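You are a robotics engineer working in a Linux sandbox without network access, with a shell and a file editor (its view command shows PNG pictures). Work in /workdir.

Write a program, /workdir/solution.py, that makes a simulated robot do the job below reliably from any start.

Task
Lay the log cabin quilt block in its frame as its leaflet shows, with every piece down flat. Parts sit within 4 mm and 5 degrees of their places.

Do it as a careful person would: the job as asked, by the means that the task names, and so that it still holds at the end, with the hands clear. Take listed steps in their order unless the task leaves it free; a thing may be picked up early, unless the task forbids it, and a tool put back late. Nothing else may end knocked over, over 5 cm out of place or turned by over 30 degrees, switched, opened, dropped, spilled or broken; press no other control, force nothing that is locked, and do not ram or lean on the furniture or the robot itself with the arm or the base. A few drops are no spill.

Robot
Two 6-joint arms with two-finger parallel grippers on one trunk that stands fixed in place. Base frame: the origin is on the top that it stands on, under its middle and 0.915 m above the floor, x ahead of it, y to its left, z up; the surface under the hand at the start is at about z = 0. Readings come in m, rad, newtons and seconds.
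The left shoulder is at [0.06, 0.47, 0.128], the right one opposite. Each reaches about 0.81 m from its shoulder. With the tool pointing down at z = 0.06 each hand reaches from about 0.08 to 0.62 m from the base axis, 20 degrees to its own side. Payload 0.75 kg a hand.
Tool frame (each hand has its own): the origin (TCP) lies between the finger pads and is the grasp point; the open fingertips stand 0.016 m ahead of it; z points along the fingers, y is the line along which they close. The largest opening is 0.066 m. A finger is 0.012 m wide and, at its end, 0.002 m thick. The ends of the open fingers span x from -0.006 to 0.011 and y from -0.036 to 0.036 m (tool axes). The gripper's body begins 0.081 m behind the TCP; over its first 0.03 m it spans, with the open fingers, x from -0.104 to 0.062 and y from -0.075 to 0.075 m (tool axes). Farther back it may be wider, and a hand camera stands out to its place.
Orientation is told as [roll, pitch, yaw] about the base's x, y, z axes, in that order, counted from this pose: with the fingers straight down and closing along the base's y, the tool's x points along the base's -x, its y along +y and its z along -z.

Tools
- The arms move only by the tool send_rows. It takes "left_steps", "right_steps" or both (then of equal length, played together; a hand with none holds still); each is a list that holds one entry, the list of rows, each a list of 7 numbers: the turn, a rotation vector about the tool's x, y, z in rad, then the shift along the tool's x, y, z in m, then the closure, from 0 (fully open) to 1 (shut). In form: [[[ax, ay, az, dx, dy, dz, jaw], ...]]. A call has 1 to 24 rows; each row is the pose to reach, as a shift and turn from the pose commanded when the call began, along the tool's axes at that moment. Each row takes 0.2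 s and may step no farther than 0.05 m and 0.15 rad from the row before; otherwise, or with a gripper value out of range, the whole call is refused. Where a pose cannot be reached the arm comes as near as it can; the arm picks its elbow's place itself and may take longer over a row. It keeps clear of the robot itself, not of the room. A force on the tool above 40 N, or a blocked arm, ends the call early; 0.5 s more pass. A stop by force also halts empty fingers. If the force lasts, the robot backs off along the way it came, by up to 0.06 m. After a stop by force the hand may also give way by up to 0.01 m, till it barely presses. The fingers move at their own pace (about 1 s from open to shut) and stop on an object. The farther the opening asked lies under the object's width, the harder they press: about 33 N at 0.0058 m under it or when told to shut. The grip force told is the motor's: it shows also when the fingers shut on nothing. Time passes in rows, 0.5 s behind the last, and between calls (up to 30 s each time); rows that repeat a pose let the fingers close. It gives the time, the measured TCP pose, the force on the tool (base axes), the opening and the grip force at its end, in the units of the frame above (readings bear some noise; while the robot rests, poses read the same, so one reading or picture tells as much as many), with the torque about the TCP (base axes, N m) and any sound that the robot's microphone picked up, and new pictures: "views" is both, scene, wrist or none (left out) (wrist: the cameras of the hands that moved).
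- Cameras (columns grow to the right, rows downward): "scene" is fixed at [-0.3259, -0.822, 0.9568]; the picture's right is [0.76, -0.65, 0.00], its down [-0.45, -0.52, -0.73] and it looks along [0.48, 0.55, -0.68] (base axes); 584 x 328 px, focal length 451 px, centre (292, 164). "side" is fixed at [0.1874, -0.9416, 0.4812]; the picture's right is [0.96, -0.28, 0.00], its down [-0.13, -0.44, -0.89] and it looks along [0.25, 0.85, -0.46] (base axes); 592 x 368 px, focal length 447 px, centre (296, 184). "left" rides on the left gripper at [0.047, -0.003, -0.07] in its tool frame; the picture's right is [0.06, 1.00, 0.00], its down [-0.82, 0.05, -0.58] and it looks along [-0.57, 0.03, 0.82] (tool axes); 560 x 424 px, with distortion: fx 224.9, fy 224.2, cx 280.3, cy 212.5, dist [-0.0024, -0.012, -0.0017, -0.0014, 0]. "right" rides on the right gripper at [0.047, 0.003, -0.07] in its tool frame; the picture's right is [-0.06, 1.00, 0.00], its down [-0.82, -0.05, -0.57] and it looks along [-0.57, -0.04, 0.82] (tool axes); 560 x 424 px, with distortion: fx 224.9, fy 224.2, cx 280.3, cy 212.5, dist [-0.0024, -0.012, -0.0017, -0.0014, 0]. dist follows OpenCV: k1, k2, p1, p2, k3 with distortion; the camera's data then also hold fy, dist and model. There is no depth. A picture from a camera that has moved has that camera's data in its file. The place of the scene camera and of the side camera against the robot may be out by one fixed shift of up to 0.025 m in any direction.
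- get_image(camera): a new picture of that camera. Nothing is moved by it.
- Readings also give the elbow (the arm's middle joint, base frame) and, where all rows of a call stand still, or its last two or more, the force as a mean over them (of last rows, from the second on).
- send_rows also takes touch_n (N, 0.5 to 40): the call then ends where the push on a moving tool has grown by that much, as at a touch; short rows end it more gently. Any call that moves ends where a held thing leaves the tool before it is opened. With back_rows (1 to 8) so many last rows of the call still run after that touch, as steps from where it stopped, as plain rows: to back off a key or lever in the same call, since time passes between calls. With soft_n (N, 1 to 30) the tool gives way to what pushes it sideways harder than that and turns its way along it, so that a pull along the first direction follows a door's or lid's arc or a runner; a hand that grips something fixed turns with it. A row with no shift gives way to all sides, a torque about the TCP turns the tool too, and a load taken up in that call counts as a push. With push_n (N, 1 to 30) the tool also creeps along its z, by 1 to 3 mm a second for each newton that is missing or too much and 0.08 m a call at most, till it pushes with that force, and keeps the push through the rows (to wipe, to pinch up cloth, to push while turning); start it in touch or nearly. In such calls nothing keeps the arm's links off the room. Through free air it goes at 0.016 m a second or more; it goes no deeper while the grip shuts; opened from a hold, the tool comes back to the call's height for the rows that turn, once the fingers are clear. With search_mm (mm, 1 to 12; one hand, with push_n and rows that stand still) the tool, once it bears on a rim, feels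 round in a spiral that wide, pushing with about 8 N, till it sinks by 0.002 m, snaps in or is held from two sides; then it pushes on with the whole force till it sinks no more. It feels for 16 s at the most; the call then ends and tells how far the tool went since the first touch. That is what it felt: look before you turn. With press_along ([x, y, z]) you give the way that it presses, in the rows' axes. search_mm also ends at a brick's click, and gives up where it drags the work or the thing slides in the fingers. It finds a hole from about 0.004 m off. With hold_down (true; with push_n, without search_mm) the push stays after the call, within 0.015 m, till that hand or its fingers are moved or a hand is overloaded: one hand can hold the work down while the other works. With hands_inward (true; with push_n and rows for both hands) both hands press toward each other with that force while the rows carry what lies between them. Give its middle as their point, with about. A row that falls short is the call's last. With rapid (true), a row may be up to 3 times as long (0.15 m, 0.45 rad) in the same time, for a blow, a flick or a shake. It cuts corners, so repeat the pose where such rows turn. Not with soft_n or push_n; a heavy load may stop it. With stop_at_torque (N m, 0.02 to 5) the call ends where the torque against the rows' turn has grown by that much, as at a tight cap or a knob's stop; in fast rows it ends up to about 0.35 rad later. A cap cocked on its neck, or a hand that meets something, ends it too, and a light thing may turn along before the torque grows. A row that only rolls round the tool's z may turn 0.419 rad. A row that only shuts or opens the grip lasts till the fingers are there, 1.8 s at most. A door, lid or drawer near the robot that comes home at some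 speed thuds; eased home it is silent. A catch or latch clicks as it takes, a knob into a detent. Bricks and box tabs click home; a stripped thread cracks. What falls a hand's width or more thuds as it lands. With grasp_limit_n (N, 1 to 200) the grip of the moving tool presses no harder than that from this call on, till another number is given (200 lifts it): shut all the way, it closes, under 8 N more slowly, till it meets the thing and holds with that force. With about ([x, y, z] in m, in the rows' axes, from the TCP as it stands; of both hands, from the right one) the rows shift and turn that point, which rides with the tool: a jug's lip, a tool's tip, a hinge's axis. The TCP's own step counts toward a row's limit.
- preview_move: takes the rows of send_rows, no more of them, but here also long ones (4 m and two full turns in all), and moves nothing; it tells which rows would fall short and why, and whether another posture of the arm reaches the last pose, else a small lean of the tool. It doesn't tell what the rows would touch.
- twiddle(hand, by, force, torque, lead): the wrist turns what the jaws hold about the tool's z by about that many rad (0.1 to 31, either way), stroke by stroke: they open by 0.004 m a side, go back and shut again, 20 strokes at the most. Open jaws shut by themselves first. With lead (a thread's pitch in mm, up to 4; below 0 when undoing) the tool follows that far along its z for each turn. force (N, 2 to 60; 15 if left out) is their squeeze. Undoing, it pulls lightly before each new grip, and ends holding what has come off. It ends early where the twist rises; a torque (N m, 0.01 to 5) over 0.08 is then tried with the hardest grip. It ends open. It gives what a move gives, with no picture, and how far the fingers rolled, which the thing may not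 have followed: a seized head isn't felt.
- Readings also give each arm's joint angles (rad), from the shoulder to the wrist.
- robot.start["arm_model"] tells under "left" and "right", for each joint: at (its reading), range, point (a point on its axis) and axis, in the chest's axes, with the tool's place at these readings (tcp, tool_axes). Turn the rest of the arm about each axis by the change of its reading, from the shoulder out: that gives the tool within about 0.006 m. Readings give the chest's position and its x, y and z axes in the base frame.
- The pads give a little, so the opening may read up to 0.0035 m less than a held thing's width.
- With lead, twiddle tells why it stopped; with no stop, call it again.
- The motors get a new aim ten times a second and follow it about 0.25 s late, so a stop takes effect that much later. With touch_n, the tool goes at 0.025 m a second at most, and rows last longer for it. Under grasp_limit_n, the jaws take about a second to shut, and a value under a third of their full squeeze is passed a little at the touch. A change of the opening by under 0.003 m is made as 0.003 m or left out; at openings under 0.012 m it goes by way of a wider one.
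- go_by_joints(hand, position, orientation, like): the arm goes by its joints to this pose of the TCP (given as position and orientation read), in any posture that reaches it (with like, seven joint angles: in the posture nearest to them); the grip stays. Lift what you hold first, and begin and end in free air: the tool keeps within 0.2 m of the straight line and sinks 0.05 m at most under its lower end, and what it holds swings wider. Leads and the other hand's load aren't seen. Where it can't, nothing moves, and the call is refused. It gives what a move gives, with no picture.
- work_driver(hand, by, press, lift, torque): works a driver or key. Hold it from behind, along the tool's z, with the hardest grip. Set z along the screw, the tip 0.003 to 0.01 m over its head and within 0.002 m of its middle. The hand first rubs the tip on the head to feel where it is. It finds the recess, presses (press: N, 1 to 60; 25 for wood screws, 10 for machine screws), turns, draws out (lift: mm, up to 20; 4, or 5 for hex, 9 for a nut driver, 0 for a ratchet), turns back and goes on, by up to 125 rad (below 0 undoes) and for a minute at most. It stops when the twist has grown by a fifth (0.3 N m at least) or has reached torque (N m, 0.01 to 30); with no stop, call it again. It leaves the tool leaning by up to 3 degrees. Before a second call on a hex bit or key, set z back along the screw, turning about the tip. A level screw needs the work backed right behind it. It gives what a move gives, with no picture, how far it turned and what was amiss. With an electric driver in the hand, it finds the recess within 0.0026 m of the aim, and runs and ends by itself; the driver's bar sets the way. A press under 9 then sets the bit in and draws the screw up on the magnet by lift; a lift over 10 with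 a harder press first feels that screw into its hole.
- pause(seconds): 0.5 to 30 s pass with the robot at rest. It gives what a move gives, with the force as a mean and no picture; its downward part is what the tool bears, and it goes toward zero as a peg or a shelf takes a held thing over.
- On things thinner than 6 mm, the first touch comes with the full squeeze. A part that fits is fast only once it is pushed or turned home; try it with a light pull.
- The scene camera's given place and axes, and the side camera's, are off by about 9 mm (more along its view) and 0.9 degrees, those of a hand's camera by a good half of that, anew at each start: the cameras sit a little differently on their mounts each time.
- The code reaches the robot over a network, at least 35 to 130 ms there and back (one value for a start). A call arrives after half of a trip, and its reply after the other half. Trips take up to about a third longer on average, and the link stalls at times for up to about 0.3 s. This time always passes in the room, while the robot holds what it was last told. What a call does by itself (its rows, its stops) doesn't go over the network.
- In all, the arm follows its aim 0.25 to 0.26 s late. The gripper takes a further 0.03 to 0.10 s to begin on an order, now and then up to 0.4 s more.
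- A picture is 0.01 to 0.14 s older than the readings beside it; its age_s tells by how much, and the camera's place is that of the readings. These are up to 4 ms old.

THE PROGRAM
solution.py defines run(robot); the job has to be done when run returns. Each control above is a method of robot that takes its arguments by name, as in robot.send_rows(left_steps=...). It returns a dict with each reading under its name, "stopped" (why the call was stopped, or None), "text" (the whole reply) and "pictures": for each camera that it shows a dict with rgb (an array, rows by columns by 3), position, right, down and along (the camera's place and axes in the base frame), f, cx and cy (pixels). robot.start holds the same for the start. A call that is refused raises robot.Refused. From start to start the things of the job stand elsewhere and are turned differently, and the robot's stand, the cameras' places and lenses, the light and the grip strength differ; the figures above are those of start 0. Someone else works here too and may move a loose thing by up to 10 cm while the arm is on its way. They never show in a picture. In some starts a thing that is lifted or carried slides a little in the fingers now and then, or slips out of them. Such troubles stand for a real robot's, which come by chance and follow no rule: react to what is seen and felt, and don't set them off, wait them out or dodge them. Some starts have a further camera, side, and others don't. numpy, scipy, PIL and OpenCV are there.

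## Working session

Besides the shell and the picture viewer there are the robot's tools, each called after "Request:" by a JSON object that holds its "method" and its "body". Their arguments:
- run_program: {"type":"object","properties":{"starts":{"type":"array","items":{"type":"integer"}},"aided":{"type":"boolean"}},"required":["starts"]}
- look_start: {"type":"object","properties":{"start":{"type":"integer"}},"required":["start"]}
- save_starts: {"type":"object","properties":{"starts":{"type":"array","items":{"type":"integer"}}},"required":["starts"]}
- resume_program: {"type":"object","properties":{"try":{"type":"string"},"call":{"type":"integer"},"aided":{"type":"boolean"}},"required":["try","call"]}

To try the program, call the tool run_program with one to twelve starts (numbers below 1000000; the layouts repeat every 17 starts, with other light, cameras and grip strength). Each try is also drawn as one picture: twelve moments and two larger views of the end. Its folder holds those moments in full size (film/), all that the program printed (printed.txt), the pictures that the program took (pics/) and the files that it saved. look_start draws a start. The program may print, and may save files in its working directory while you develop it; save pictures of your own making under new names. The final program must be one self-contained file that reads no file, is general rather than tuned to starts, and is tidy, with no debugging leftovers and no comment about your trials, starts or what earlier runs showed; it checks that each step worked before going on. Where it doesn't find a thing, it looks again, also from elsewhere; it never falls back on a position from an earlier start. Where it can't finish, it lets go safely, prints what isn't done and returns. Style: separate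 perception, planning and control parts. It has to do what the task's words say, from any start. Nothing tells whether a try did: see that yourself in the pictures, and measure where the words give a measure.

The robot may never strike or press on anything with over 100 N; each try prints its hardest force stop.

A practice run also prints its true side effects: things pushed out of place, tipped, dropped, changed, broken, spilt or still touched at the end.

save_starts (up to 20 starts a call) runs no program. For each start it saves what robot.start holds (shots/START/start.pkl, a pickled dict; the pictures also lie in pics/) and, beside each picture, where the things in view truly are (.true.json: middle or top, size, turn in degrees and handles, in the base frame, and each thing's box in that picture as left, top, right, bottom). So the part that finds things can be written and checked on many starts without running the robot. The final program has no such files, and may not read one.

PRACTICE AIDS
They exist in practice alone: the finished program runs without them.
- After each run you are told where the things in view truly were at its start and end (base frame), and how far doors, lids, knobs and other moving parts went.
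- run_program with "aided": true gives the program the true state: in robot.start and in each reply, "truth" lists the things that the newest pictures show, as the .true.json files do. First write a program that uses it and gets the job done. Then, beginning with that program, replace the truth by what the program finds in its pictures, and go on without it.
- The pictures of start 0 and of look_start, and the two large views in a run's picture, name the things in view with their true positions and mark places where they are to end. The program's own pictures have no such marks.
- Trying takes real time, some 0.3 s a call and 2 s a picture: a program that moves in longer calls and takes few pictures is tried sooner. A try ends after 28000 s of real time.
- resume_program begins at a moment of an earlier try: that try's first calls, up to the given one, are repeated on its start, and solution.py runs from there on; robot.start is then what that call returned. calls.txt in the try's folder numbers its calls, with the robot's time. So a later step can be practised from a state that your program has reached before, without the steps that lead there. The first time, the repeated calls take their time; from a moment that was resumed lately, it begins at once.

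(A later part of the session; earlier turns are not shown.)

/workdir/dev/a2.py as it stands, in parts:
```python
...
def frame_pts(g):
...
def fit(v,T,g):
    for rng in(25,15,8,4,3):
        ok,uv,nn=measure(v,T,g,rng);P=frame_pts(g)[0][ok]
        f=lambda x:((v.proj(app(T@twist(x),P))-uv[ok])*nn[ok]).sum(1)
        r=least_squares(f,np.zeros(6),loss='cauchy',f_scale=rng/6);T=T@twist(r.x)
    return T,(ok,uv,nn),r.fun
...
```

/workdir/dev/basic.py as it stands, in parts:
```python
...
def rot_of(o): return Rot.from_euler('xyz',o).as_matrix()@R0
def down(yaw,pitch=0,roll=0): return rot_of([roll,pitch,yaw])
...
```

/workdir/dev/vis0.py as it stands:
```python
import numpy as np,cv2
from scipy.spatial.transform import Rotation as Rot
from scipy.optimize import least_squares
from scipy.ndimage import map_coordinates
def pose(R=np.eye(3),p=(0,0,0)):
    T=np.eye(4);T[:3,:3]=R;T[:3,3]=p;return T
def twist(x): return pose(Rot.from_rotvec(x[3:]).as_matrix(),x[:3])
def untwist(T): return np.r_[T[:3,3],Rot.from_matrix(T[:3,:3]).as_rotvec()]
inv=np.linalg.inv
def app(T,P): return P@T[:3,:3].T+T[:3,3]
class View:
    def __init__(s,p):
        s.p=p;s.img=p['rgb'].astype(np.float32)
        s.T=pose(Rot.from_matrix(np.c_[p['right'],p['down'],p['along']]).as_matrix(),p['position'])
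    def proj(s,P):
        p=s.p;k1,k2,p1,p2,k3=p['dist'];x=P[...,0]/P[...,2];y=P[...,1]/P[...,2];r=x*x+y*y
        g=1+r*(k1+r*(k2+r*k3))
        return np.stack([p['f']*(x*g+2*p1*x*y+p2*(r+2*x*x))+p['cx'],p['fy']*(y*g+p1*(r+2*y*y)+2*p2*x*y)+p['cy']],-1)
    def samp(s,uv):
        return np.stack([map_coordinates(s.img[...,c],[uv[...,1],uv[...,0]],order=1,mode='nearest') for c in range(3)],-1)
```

View /workdir/v/r.png

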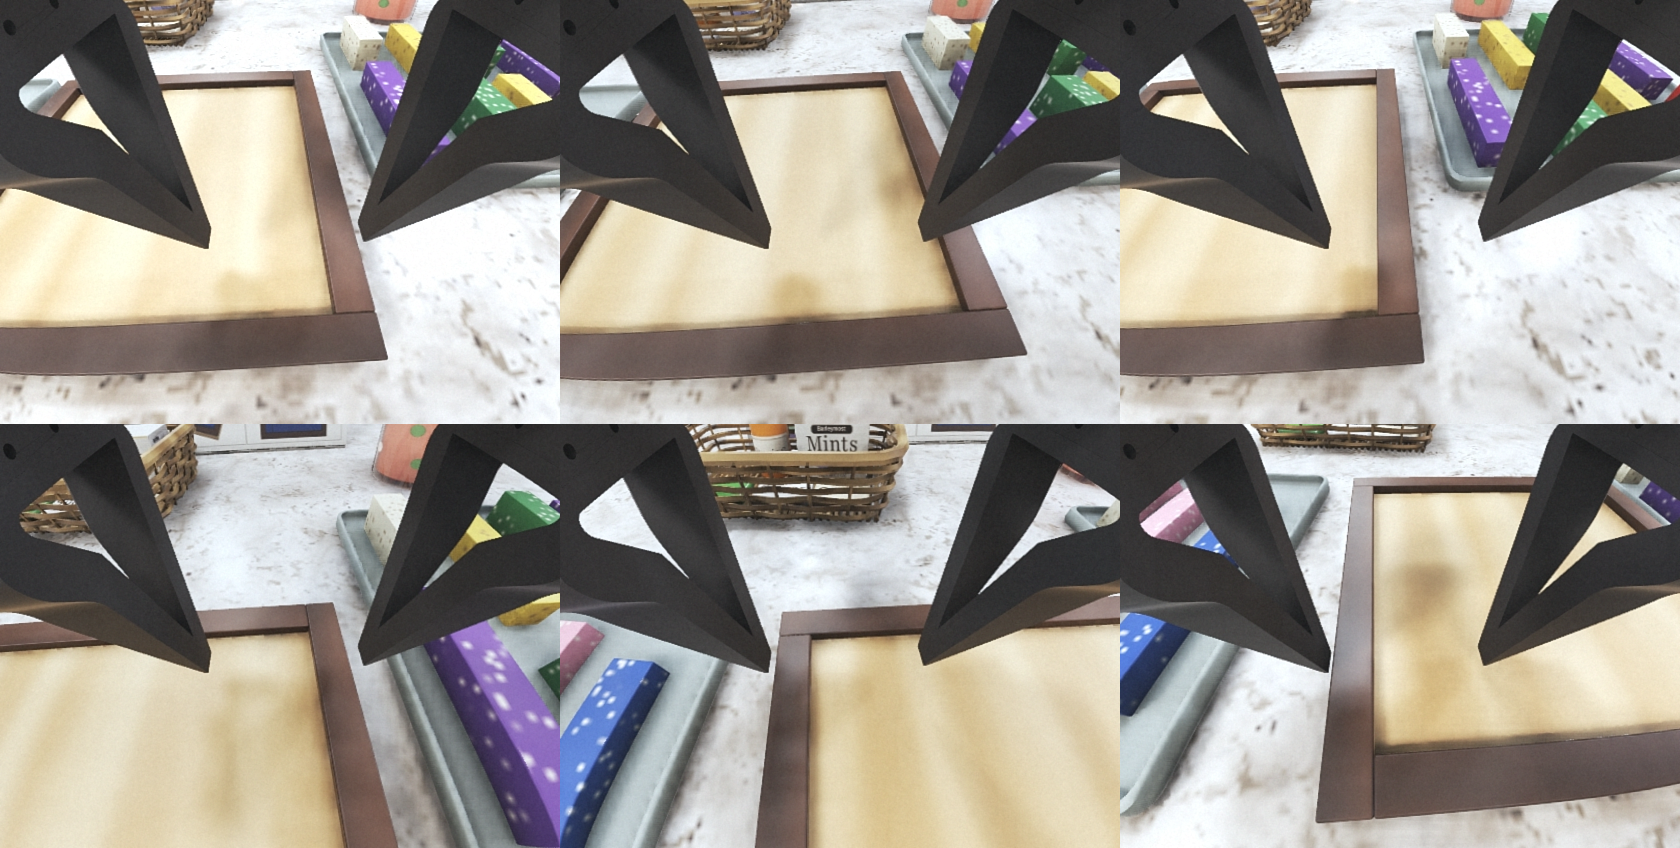

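```bash
cd /workdir
cat > dev/a4.py <<'EOF'
import pickle,sys; sys.path.insert(0,'dev')
from a2 import *
for st,F in((0,(.255,-.1,-1)),(3,(.291,-.122,1)),(10,(.219,-.059,1))):
    o=pickle.load(open(f'runs/007_start{st}/out.pkl','rb'))
    o=[e for e in o if 'right' in e['r']['pictures'] and e['arm']=='right'][4:]
    print({k:v for k,v in o[0]['r']['pictures']['right'].items() if k in('f','fy','cx','cy','dist')},o[0]['r']['pictures']['right']['rgb'].shape)
    F=pose(Rot.from_euler('z',F[2],degrees=True).as_matrix(),[F[0],F[1],0]);g=np.array([.118,.1005,.0175])
    D=[]
    for e in o:
        v=View(e['r']['pictures']['right']);T,m,res=fit(v,inv(v.T)@F,g)
        Tc=F@inv(T)
        print(e['tag'],m[0].sum(),np.median(abs(res)).round(2),((Tc-v.T)[:3,3]*1e3).round(1),np.degrees(Rot.from_matrix(Tc[:3,:3]@v.T[:3,:3].T).as_rotvec()).round(2))
        if np.median(abs(res))<.25 and m[0].sum()>80:D.append((e,v,T,m))
    S=D
    def f(x):
        gg=np.r_[.118,x[:2]];P=frame_pts(gg)[0]
        return np.concatenate([((v.proj(app(T@twist(x[3+6*i:9+6*i]),P[m[0]]))-m[1][m[0]])*m[2][m[0]]).sum(1)+x[2] for i,(e,v,T,m) in enumerate(S)])
    r=least_squares(f,np.r_[g[1:],0,np.zeros(6*len(S))],loss='cauchy',f_scale=.3);print(r.x[:3],np.median(abs(r.fun)))
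EOF
python3 dev/a4.py; python3 -c "
import pickle
for i in range(17):
    p=pickle.load(open(f'shots/{i}/start.pkl','rb'))['pictures']['right'];print(i,p['rgb'].shape,p['f'],p['cx'],p['cy'],p['dist'],p['model'])"
```

```text
{'f': 224.9, 'cx': 280.3, 'cy': 212.5, 'fy': 224.2, 'dist': array([-0.0024, -0.012 , -0.0017, -0.0014,  0.    ])} (424, 560, 3)
station 114 0.08 [-4.  11.5 -2.4] [-0.13 -1.71  0.05]
station 126 0.16 [-6.4 11.4 -3.2] [ 0.6  -1.97 -0.36]
station 101 0.09 [-10.7   3.1  -0.1] [-1.01 -2.32 -0.36]
station 110 0.12 [-8.8  1.3 -1.1] [ 0.35 -1.72  0.13]
close 168 0.19 [-4.4 11.5 -2.7] [ 0.49 -1.57  0.5 ]
close 175 0.13 [-5.  12.  -2.7] [ 0.58 -1.6   0.26]
close 146 0.15 [-4.  11.9 -3.3] [ 0.61 -1.7   0.45]
close 87 0.06 [-5.4 11.5 -3.1] [-0.12 -1.73  0.23]
close 65 0.09 [-6.3 12.2 -2.8] [ 0.39 -1.68 -0.28]
close 165 0.19 [-2.7 15.3 -3. ] [ 0.84 -1.79 -0.65]
[0.1005464  0.01721114 0.02432334] 0.1142677312415363
{'f': 224.9, 'cx': 280.3, 'cy': 212.5, 'fy': 224.2, 'dist': array([-0.0024, -0.012 , -0.0017, -0.0014,  0.    ])} (424, 560, 3)
station 124 0.12 [-3.5  5.9 -4.6] [ 2.58 -0.14  0.45]
station 116 0.12 [-3.1  6.  -6.7] [2.84 0.18 0.93]
station 108 0.08 [-4.4  5.4 -7.5] [ 1.87 -0.36  0.62]
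station 111 0.12 [-6.   6.7 -8.9] [2.15 0.24 0.59]
close 183 0.18 [-5.5  6.8 -6. ] [ 2.71 -0.29  0.48]
close 175 0.16 [-5.2  6.1 -6.3] [ 2.85 -0.25  0.44]
close 160 0.15 [-5.8  6.5 -6.9] [ 2.84 -0.61  0.41]
close 75 0.08 [-3.2  4.8 -5.4] [ 2.56 -0.3   0.39]
close 59 0.05 [-2.1  3.3 -6.7] [ 3.29 -0.07  1.1 ]
close 154 0.15 [-2.8  7.  -7.1] [2.91 0.13 0.31]
[0.10059091 0.01700244 0.04711439] 0.11465743637790807
{'f': 224.9, 'cx': 280.3, 'cy': 212.5, 'fy': 224.2, 'dist': array([-0.0024, -0.012 , -0.0017, -0.0014,  0.    ])} (424, 560, 3)
station 118 0.07 [-7.   5.   1.8] [1.95 0.31 0.97]
station 101 0.08 [-9.5  4.5  2.5] [2.06 0.59 1.46]
station 107 0.08 [-6.7  0.3  0.4] [ 1.76 -0.2   1.05]
station 107 0.1 [-7.7 -1.6 -0.4] [1.88 0.57 1.07]
close 181 0.13 [-8.4  5.4  1.8] [1.84 0.47 0.94]
close 203 0.13 [-8.7  4.8  1.9] [1.84 0.5  0.89]
close 157 0.17 [-8.4  5.4  0.9] [1.91 0.2  0.85]
close 81 0.08 [-7.   5.1  1.7] [1.92 0.16 0.92]
close 69 0.1 [-7.2  3.9  2.7] [2.34 0.9  1.52]
close 126 0.25 [-6.4  6.3  2.6] [1.88 0.86 0.52]
[ 0.10050507  0.01710613 -0.02246194] 0.10620267741850814
0 (424, 560, 3) 224.9 280.3 212.5 [-0.0024 -0.012  -0.0017 -0.0014  0.    ] radial
1 (424, 560, 3) 224.9 280.3 212.5 [-0.0024 -0.012  -0.0017 -0.0014  0.    ] radial
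2 (424, 560, 3) 224.9 280.3 212.5 [-0.0024 -0.012  -0.0017 -0.0014  0.    ] radial
3 (424, 560, 3) 224.9 280.3 212.5 [-0.0024 -0.012  -0.0017 -0.0014  0.    ] radial
4 (424, 560, 3) 224.9 280.3 212.5 [-0.0024 -0.012  -0.0017 -0.0014  0.    ] radial
5 (424, 560, 3) 224.9 280.3 212.5 [-0.0024 -0.012  -0.0017 -0.0014  0.    ] radial
6 (424, 560, 3) 224.9 280.3 212.5 [-0.0024 -0.012  -0.0017 -0.0014  0.    ] radial
7 (424, 560, 3) 224.9 280.3 212.5 [-0.0024 -0.012  -0.0017 -0.0014  0.    ] radial
8 (424, 560, 3) 224.9 280.3 212.5 [-0.0024 -0.012  -0.0017 -0.0014  0.    ] radial
9 (424, 560, 3) 224.9 280.3 212.5 [-0.0024 -0.012  -0.0017 -0.0014  0.    ] radial
10 (424, 560, 3) 224.9 280.3 212.5 [-0.0024 -0.012  -0.0017 -0.0014  0.    ] radial
11 (424, 560, 3) 224.9 280.3 212.5 [-0.0024 -0.012  -0.0017 -0.0014  0.    ] radial
12 (424, 560, 3) 224.9 280.3 212.5 [-0.0024 -0.012  -0.0017 -0.0014  0.    ] radial
13 (424, 560, 3) 224.9 280.3 212.5 [-0.0024 -0.012  -0.0017 -0.0014  0.    ] radial
14 (424, 560, 3) 224.9 280.3 212.5 [-0.0024 -0.012  -0.0017 -0.0014  0.    ] radial
15 (424, 560, 3) 224.9 280.3 212.5 [-0.0024 -0.012  -0.0017 -0.0014  0.    ] radial
16 (424, 560, 3) 224.9 280.3 212.5 [-0.0024 -0.012  -0.0017 -0.0014  0.    ] radial
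```

```bash
cd /workdir; cat > dev/a5.py <<'EOF'
import pickle,sys; sys.path.insert(0,'dev')
from a2 import *
for st,F in((0,(.255,-.1,-1)),(3,(.291,-.122,1)),(10,(.219,-.059,1))):
    o=pickle.load(open(f'runs/007_start{st}/out.pkl','rb'))
    o=[e for e in o if 'right' in e['r']['pictures'] and e['arm']=='right'][4:]
    if st==0: o+=[e for e in pickle.load(open('runs/006_start0/out.pkl','rb')) if e['tag'] in('yaw','start')]
    F=pose(Rot.from_euler('z',F[2],degrees=True).as_matrix(),[F[0],F[1],0]);g=np.array([.118,.1005,.017])
    S=[]
    for e in o:
        v=View(e['r']['pictures']['right']);T,m,res=fit(v,inv(v.T)@F,g);S.append((e,v,T,m))
    p0=dict(v.p)
    for mode in(0,1,2):
      def f(x):
        gg=np.r_[.118,x[:2]];P,Tn,O,K=frame_pts(gg);out=[]
        for i,(e,v,T,m) in enumerate(S):
            v.p=dict(p0)
            if mode>=1: v.p.update(f=p0['f']+x[3],fy=p0['fy']+x[4],cx=p0['cx']+x[5],cy=p0['cy']+x[6],dist=p0['dist']+np.r_[x[7:11],0])
            Q=P.copy()
            if mode==2:
                cam=inv(T)[:3,3];d=P-cam;a=(d*O).sum(1)*np.where(K==0,1,-1);ang=np.arctan2(a,-d[:,2])
                # rounded edge of radius b: the silhouette lies b*(cos+sin-1) inside
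                Q=P-(K<2)[:,None]*x[11]*(np.where(K==0,1,-1)[:,None]*O*(1-np.cos(ang))[:,None]+np.outer(1-np.sin(ang),[0,0,1]))
            out.append(((v.proj(app(T@twist(x[12+6*i:18+6*i]),Q[m[0]]))-m[1][m[0]])*m[2][m[0]]).sum(1)+x[2])
        return np.concatenate(out+[x[3:12]*1e-3])
      r=least_squares(f,np.r_[g[1:],np.zeros(10+6*len(S))],loss='cauchy',f_scale=.3,x_scale='jac');print(st,mode,r.x[:12].round(5),np.median(abs(r.fun)).round(3))
      tl=[np.degrees(Rot.from_matrix((F@inv(T@twist(r.x[12+6*i:18+6*i])))[:3,:3]@v.T[:3,:3].T).as_rotvec()) for i,(e,v,T,m) in enumerate(S)]
      print('   tilt sd',np.std([tl[i] for i in(0,1,4,5,6,7,8,9)],0).round(2))
EOF
python3 dev/a5.py
```

```text
0 0 [ 0.10044  0.01701 -0.20327 -0.       0.       0.      -0.       0.       0.      -0.      -0.      -0.     ] 0.1
   tilt sd [0.32 0.31 0.43]
0 1 [ 0.10038  0.01691 -0.24007  2.45943  2.6126  -0.13008  0.71352 -0.0024   0.00012 -0.00076  0.00046 -0.     ] 0.098
   tilt sd [0.36 0.33 0.43]
0 2 [ 0.10011  0.01591 -0.135    3.9624   3.35422 -0.244    2.44485 -0.00014 -0.00081 -0.00073  0.00041  0.00299] 0.08
   tilt sd [0.35 0.12 0.41]
3 0 [ 0.10059  0.01699  0.03559 -0.      -0.      -0.       0.      -0.      -0.      -0.       0.      -0.     ] 0.111
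   tilt sd [0.12 0.31 0.2 ]
3 1 [ 0.10056  0.01687 -0.01191  3.96648  4.75118 -0.57679  1.9891  -0.00162 -0.00013 -0.00041  0.00051 -0.     ] 0.103
   tilt sd [0.11 0.43 0.16]
3 2 [ 0.1002   0.01588 -0.0001   3.38935  3.41874 -0.44792  1.12811 -0.00061 -0.00052 -0.00036  0.00056  0.00319] 0.083
   tilt sd [0.16 0.32 0.22]
10 0 [ 0.10054  0.01705 -0.00903  0.       0.       0.       0.      -0.       0.       0.       0.      -0.     ] 0.101
   tilt sd [0.13 0.33 0.28]
10 1 [ 0.10058  0.01703  0.03981  6.03154  6.79718 -0.23684  4.67708  0.00175 -0.00166 -0.00029  0.00066 -0.     ] 0.098
   tilt sd [0.11 0.45 0.23]
10 2 [ 0.10024  0.0159  -0.02576  4.82375  3.55125 -0.93784  4.34693 -0.00085 -0.00037 -0.00063 -0.00009  0.00282] 0.081
   tilt sd [0.12 0.37 0.28]
```

```bash
cd /workdir; python3 -c "
import cv2,numpy as np,pickle,glob
L=[]
for st in (3,10,0):
  o=pickle.load(open(f'runs/007_start{st}/out.pkl','rb'))
  L.append([np.ascontiguousarray(e['r']['pictures']['right']['rgb'][::-1,::-1,::-1]) for e in o if e['tag']=='close'])
z=lambda im,x,y:(255*(cv2.resize(im[y:y+80,x:x+100],None,fx=5,fy=5,interpolation=cv2.INTER_CUBIC)/255)**.7).astype('uint8')
ims=[z(L[0][1],380,280),z(L[0][3],260,165),z(L[0][4],205,175),z(L[0][5],190,320),z(L[1][1],380,280),z(L[1][3],260,165)]
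cv2.imwrite(f'v/r.png',np.vstack([np.hstack(ims[r*3:r*3+3]) for r in range(2)]))
"
```

```text
(no output)
```

View /workdir/v/r.png

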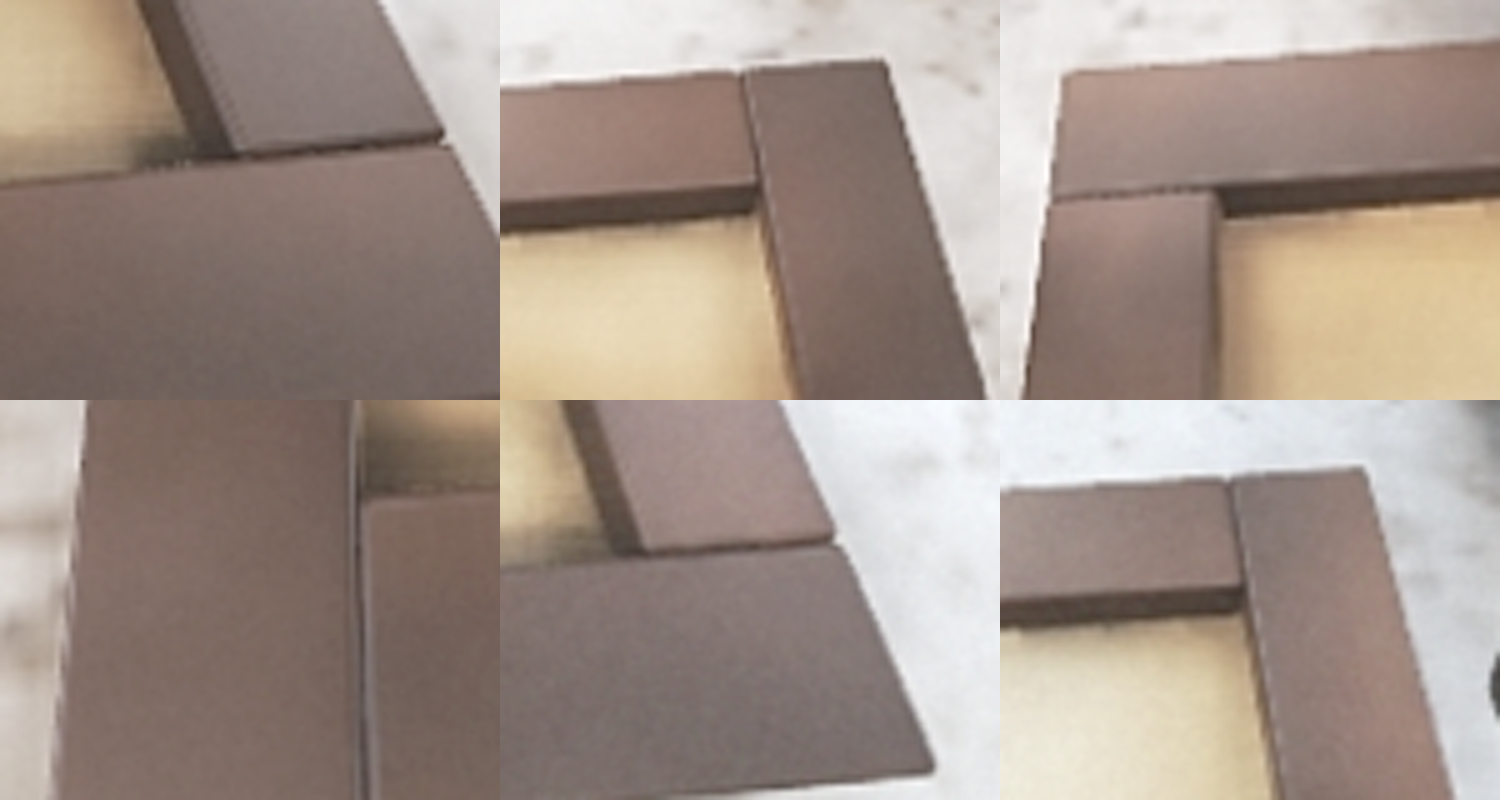

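```bash
cd /workdir
cat > dev/a6.py <<'EOF'
import pickle,sys; sys.path.insert(0,'dev')
from vis0 import *; from kin import *
np.set_printoptions(suppress=True,linewidth=200)
o=[e for e in pickle.load(open('runs/006_start0/out.pkl','rb')) if e['tag']=='jaw']
ims=[]
for e in [o[5],o[1],o[2],o[4]]:
    im=np.ascontiguousarray(e['r']['pictures']['right']['rgb'][::-1,::-1,::-1])
    print(e['r']['right_opening'])
    c=(255*(cv2.resize(im[170:260,180:420],None,fx=5,fy=5,interpolation=cv2.INTER_CUBIC)/255)**.5).astype('uint8')
    for x in range(180,420,20): cv2.putText(c,str(x),((x-180)*5,445),0,.5,(0,0,255)); cv2.line(c,((x-180)*5+2,420),((x-180)*5+2,430),(0,0,255))
    for y in range(180,260,10): cv2.putText(c,str(y),(0,(y-170)*5+6),0,.5,(0,0,255))
    ims.append(c)
cv2.imwrite('v/r.png',np.vstack(ims[:3]))
EOF
python3 dev/a6.py
```

```text
0.066
0.033
0.024
0.0
```

View /workdir/v/r.png

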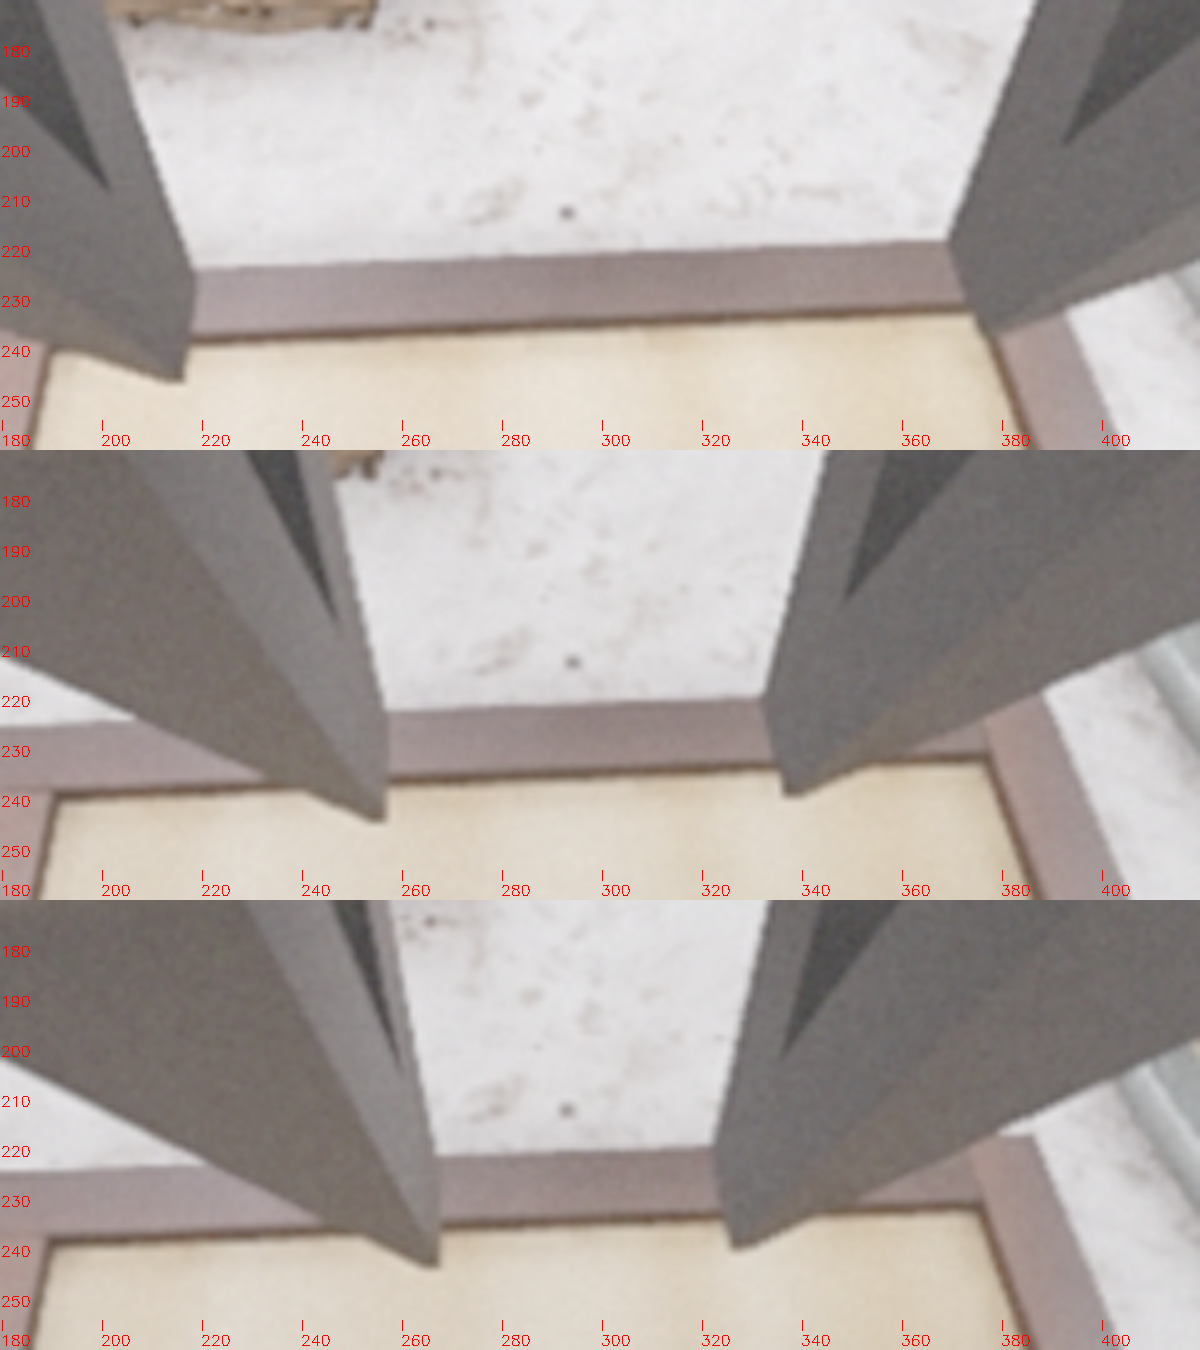

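```bash
cd /workdir; cat > dev/a7.py <<'EOF'
import pickle,sys; sys.path.insert(0,'dev')
from vis0 import *; from kin import *
np.set_printoptions(suppress=True,linewidth=200)
def pts(g,w):
    a,t,xc,yc,xe,ye=g
    A=[a,0,.016];B=[-a,0,.016];C=[xc,yc,-.03];D=[a,t,.016];E=[xe,ye,-.012]
    P=[];T=[];S=[]
    for sg in(1,-1):
        for (p,q),n,lo in(((A,B),5,.2),((B,C),25,.04),((E,D),25,.04)):
            p=(np.array(p)+[0,w/2,0])*[1,sg,1];q=(np.array(q)+[0,w/2,0])*[1,sg,1]
            u=np.linspace(lo,1-lo,n)[:,None];P.append(p+(q-p)*u);T.append(np.tile((q-p)/np.linalg.norm(q-p),(n,1)));S+=[sg]*n
    return np.vstack(P),np.vstack(T),np.array(S)
def measure(v,X,g,w,rng):
    P,Tn,S=pts(g,w);T=inv(X);uv=v.proj(app(T,P));t=v.proj(app(T,P+Tn*1e-4))-uv;t/=np.linalg.norm(t,axis=1)[:,None]
    nn=np.c_[t[:,1],-t[:,0]]*S[:,None]*-1
    s=np.arange(-rng-6,rng+6.01,.25)
    y=np.mean([v.samp(uv[:,None]+nn[:,None]*s[:,None]+t[:,None]*a) for a in(-1,0,1)],0).max(2)
    gr=y[:,8:]-y[:,:-8];sc=s[4:-4];gq=np.log(y[:,8:]+10)-np.log(y[:,:-8]+10)
    i=gq[:,20:-20].argmax(1)+20;a=np.arange(len(i))
    i=i+gr[a[:,None],i[:,None]+np.arange(-4,5)].argmax(1)-4
    ww=np.clip(gr[a[:,None],i[:,None]+np.arange(-4,5)]-.5*gr[a,i][:,None],0,None);d=sc[i]+(ww*np.arange(-4,5)).sum(1)/(ww.sum(1)+1e-9)*.25
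    return (gr[a,i]>30)&(y[a,i-12]<95),uv+nn*d[:,None],nn
SIG=np.array([.005]*3+[.009]*3)
def fit(v,X0,g,w):
    x=np.zeros(6)
    for rng in(35,25,15,8,4,2):
        ok,uv,nn=measure(v,X0@twist(x),g,w,rng);P=pts(g,w)[0][ok]
        f=lambda x:np.r_[((v.proj(app(inv(X0@twist(x)),P))-uv[ok])*nn[ok]).sum(1),x/SIG*min(rng/6,1)]
        r=least_squares(f,x,loss='cauchy',f_scale=max(rng/4,.5),x_scale=SIG);x=r.x
    return x,(ok,uv,nn),r.fun[:-6]
def mk(r,n):
    v=View(r['pictures'][n]);return v,inv(pose(rot_of(r[n+'_orientation']),r[n+'_position']))@v.T,r[n+'_opening']
o=[e['r'] for e in pickle.load(open('runs/006_start0/out.pkl','rb')) if e['tag']=='jaw']
D=[mk(r,'right') for r in(o[5],o[0],o[1],o[2])]
for i in range(1,17):
    r=pickle.load(open(f'shots/{i}/start.pkl','rb'));D+=[mk(r,'right'),mk(r,'left')]
g=np.array([.0052,.0012,-.012,0,.009,.024])
for it in range(3):
    Fs=[fit(v,X,g,w) for v,X,w in D]
    use=[i for i,f in enumerate(Fs) if f[1][0].sum()>50]
    def f(z):
        out=[]
        for i in use:
            v,X,w=D[i];ok,uv,nn=Fs[i][1];k=max(i-3,0);x=z[6+6*k:12+6*k]
            out.append(((v.proj(app(inv(X@twist(x)),pts(z[:6],w)[0][ok]))-uv[ok])*nn[ok]).sum(1));out.append(x/SIG*.5)
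        return np.concatenate(out)
    r=least_squares(f,np.r_[g,np.concatenate([q[0] for q in Fs[3:]])],loss='cauchy',f_scale=1,x_scale=np.r_[[.002]*6,np.tile(SIG,len(D)-3)],max_nfev=15);g=r.x[:6]
    print(g.round(5),len(use),np.median(abs(r.fun)))
for (v,X,w),(x,m,res) in zip(D,Fs): print(w,m[0].sum(),np.median(abs(res)).round(2),(((X@twist(x))-X)[:3,3]*1e3).round(1),np.degrees(x[3:]).round(2))
EOF
time python3 dev/a7.py
```

```text
[ 0.00461  0.00408 -0.02077  0.00505  0.01116  0.01571] 36 0.09229664760907266
[ 0.00471  0.00335 -0.02216  0.00495  0.0103   0.01525] 36 0.07697633947372065
[ 0.00475  0.00308 -0.02163  0.00473  0.01041  0.0151 ] 36 0.07789925788156171
0.066 102 0.09 [-1.1  8.   2.4] [0.34 0.   0.1 ]
0.05 102 0.13 [-0.8  7.9  2.3] [0.46 0.11 0.1 ]
0.033 89 0.11 [-1.4  7.5  2.4] [0.38 0.18 0.05]
0.024 85 0.13 [-0.9  7.4  2.1] [ 0.49  0.36 -0.07]
0.066 101 0.06 [-4.6 -0.3  1.3] [-0.1  -0.01  0.24]
0.066 91 0.05 [-10.5   1.1   1.7] [0.45 0.77 0.4 ]
0.0659 74 0.11 [-11.    2.8   9.5] [ 0.05 -3.91  2.26]
0.0659 110 0.06 [-1.4  1.7 -7.6] [ 0.52  0.46 -0.51]
0.0659 109 0.08 [-3.5  2.8  5.8] [ 0.45 -0.01  0.2 ]
0.0659 107 0.06 [ 3.   3.  -7.1] [0.29 0.19 0.1 ]
0.066 109 0.1 [-3.4 -2.9  1.1] [ 0.23 -0.25 -0.38]
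0.066 110 0.06 [ 0.7 -3.1  1.3] [-0.05  0.34  0.4 ]
0.0661 102 0.06 [ 0.5 -3.9 -7. ] [0.53 0.13 0.19]
0.0661 110 0.07 [ 1. -7. -8.] [0.08 0.31 0.06]
0.066 101 0.07 [ 1.2  4.5 -2. ] [ 0.43 -0.19  0.44]
0.066 110 0.06 [ 2.  -0.9 -5.7] [ 0.2  -0.03  0.46]
0.066 101 0.08 [-4.9  1.8 -8.4] [-0.01  0.01 -0.13]
0.066 107 0.05 [-4.9  1.2  2.8] [-0.25 -0.   -0.22]
0.0661 109 0.05 [ 5.   3.7 -8.9] [-0.33 -0.1   0.22]
0.0661 107 0.08 [-0.5  0.5  9.1] [-0.32  0.46 -0.24]
0.066 105 0.05 [ 1.8  0.5 -2.1] [0.23 0.43 0.11]
0.066 110 0.06 [ 4.4 -1.9 -9.4] [ 0.25  0.41 -0.12]
0.066 103 0.07 [ 0.8  4.2 -0.3] [ 0.2  -0.06 -0.48]
0.066 110 0.08 [-7.9  1.7  3.4] [-0.12  0.14 -0.15]
0.066 103 0.08 [-7.  -1.  -6.5] [0.04 0.09 0.06]
0.066 107 0.05 [-2.4 -2.   1.6] [-0.36  0.72 -0.31]
0.0661 105 0.07 [-0.8  2.5 -1.7] [-0.41 -0.66  0.28]
0.0661 104 0.05 [-1.7  0.4 -2. ] [0.07 0.28 0.23]
0.0659 106 0.05 [-2.1 -3.1  3.3] [-0.15 -0.2   0.28]
0.0659 110 0.05 [-6.4 -2.9  2.6] [0.36 0.21 0.33]
0.0659 105 0.09 [ 4.5 -2.2  1.7] [ 0.12 -0.2  -0.02]
0.0659 105 0.03 [-6.8 -4.5 10.6] [-0.11  0.31  0.09]
0.066 107 0.07 [-0.3  1.2 -0.3] [ 0.54 -0.32 -0.48]
0.066 105 0.06 [-4.1 -2.8  7. ] [ 0.29 -0.11  0.49]
0.0659 97 0.07 [-5.7 -0.2  0.5] [ 0.06 -0.29  0.3 ]
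0.0659 108 0.08 [-8.3  4.3  1.7] [0.51 0.46 0.19]
real	0m49.309s
user	0m54.864s
sys	0m0.432s
```

```bash
cd /workdir
cat > dev/a8.py <<'EOF'
import pickle,sys,json,glob; sys.path.insert(0,'dev')
from vis0 import *; from kin import *
np.set_printoptions(suppress=True,linewidth=200)
def white(im):
    f=im.reshape(-1,3).astype(float);mx=f.max(1);mn=f.min(1)
    k=(mn>150)&(mx-mn<.13*mx)&(mx<253)
    return np.median(f[k],0) if k.sum()>500 else None
for st in(0,3):
    o=pickle.load(open(f'runs/007_start{st}/out.pkl','rb'))
    print([tuple(white(e['r']['pictures']['right']['rgb']).astype(int).tolist()) for e in o if 'right' in e['r']['pictures']])
W=[];pts=[]
im=np.full((900,1500,3),128,np.uint8)
for i in range(17):
    r=pickle.load(open(f'shots/{i}/start.pkl','rb'))
    for n in('left','right'):
        x=r['pictures'][n]['rgb'];w=white(x);W.append(tuple(w.astype(int).tolist()))
        y=cv2.GaussianBlur(x.astype(np.float32),(0,0),.8)/w.astype(np.float32)
        g=cv2.morphologyEx(y,cv2.MORPH_GRADIENT,np.ones((3,3))).max(2)
        hsv=cv2.cvtColor(y,cv2.COLOR_RGB2HSV)[:200][(g<.06)[:200]][::3];c=x[:200][(g<.06)[:200]][::3]
        k=hsv[:,2]>.25;hsv=hsv[k];c=c[k]
        u=(((hsv[:,0]+100)%360)*4+30).astype(int);v=(880-hsv[:,1]*850).astype(int)
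        im[v,u]=c[:,::-1]
for h in range(0,360,20): cv2.putText(im,str(h),((h+100)%360*4+30,895),0,.4,(0,0,0))
for s in range(10): cv2.putText(im,str(s/10),(0,880-85*s),0,.4,(0,0,0))
print(W);cv2.imwrite('v/p.png',im)
EOF
python3 dev/a8.py
```

```text
[(202, 197, 199), (195, 191, 193), (213, 209, 210), (197, 193, 194), (199, 194, 196), (202, 196, 197), (190, 185, 187), (187, 182, 185), (196, 190, 190), (196, 190, 190), (207, 201, 201), (193, 187, 187), (198, 193, 195), (179, 173, 174), (190, 183, 182)]
[(235, 229, 224), (212, 207, 203), (211, 207, 203), (216, 211, 207), (216, 210, 205), (209, 203, 199), (220, 214, 210), (226, 222, 220), (229, 222, 217), (204, 197, 192), (202, 195, 191), (197, 190, 185), (212, 205, 201), (224, 219, 215), (213, 206, 201)]
[(219, 212, 211), (202, 197, 199), (232, 227, 223), (232, 231, 229), (217, 212, 210), (215, 209, 207), (223, 207, 197), (235, 229, 224), (230, 216, 212), (222, 225, 233), (213, 214, 216), (225, 222, 223), (227, 223, 228), (221, 199, 196), (215, 211, 209), (218, 210, 204), (226, 218, 214), (218, 222, 225), (215, 213, 213), (232, 228, 224), (220, 222, 225), (208, 213, 215), (234, 229, 229), (206, 195, 188), (218, 208, 206), (218, 213, 211), (228, 216, 206), (207, 196, 189), (201, 195, 191), (225, 227, 226), (232, 223, 220), (222, 224, 228), (220, 216, 215), (221, 212, 206)]
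```

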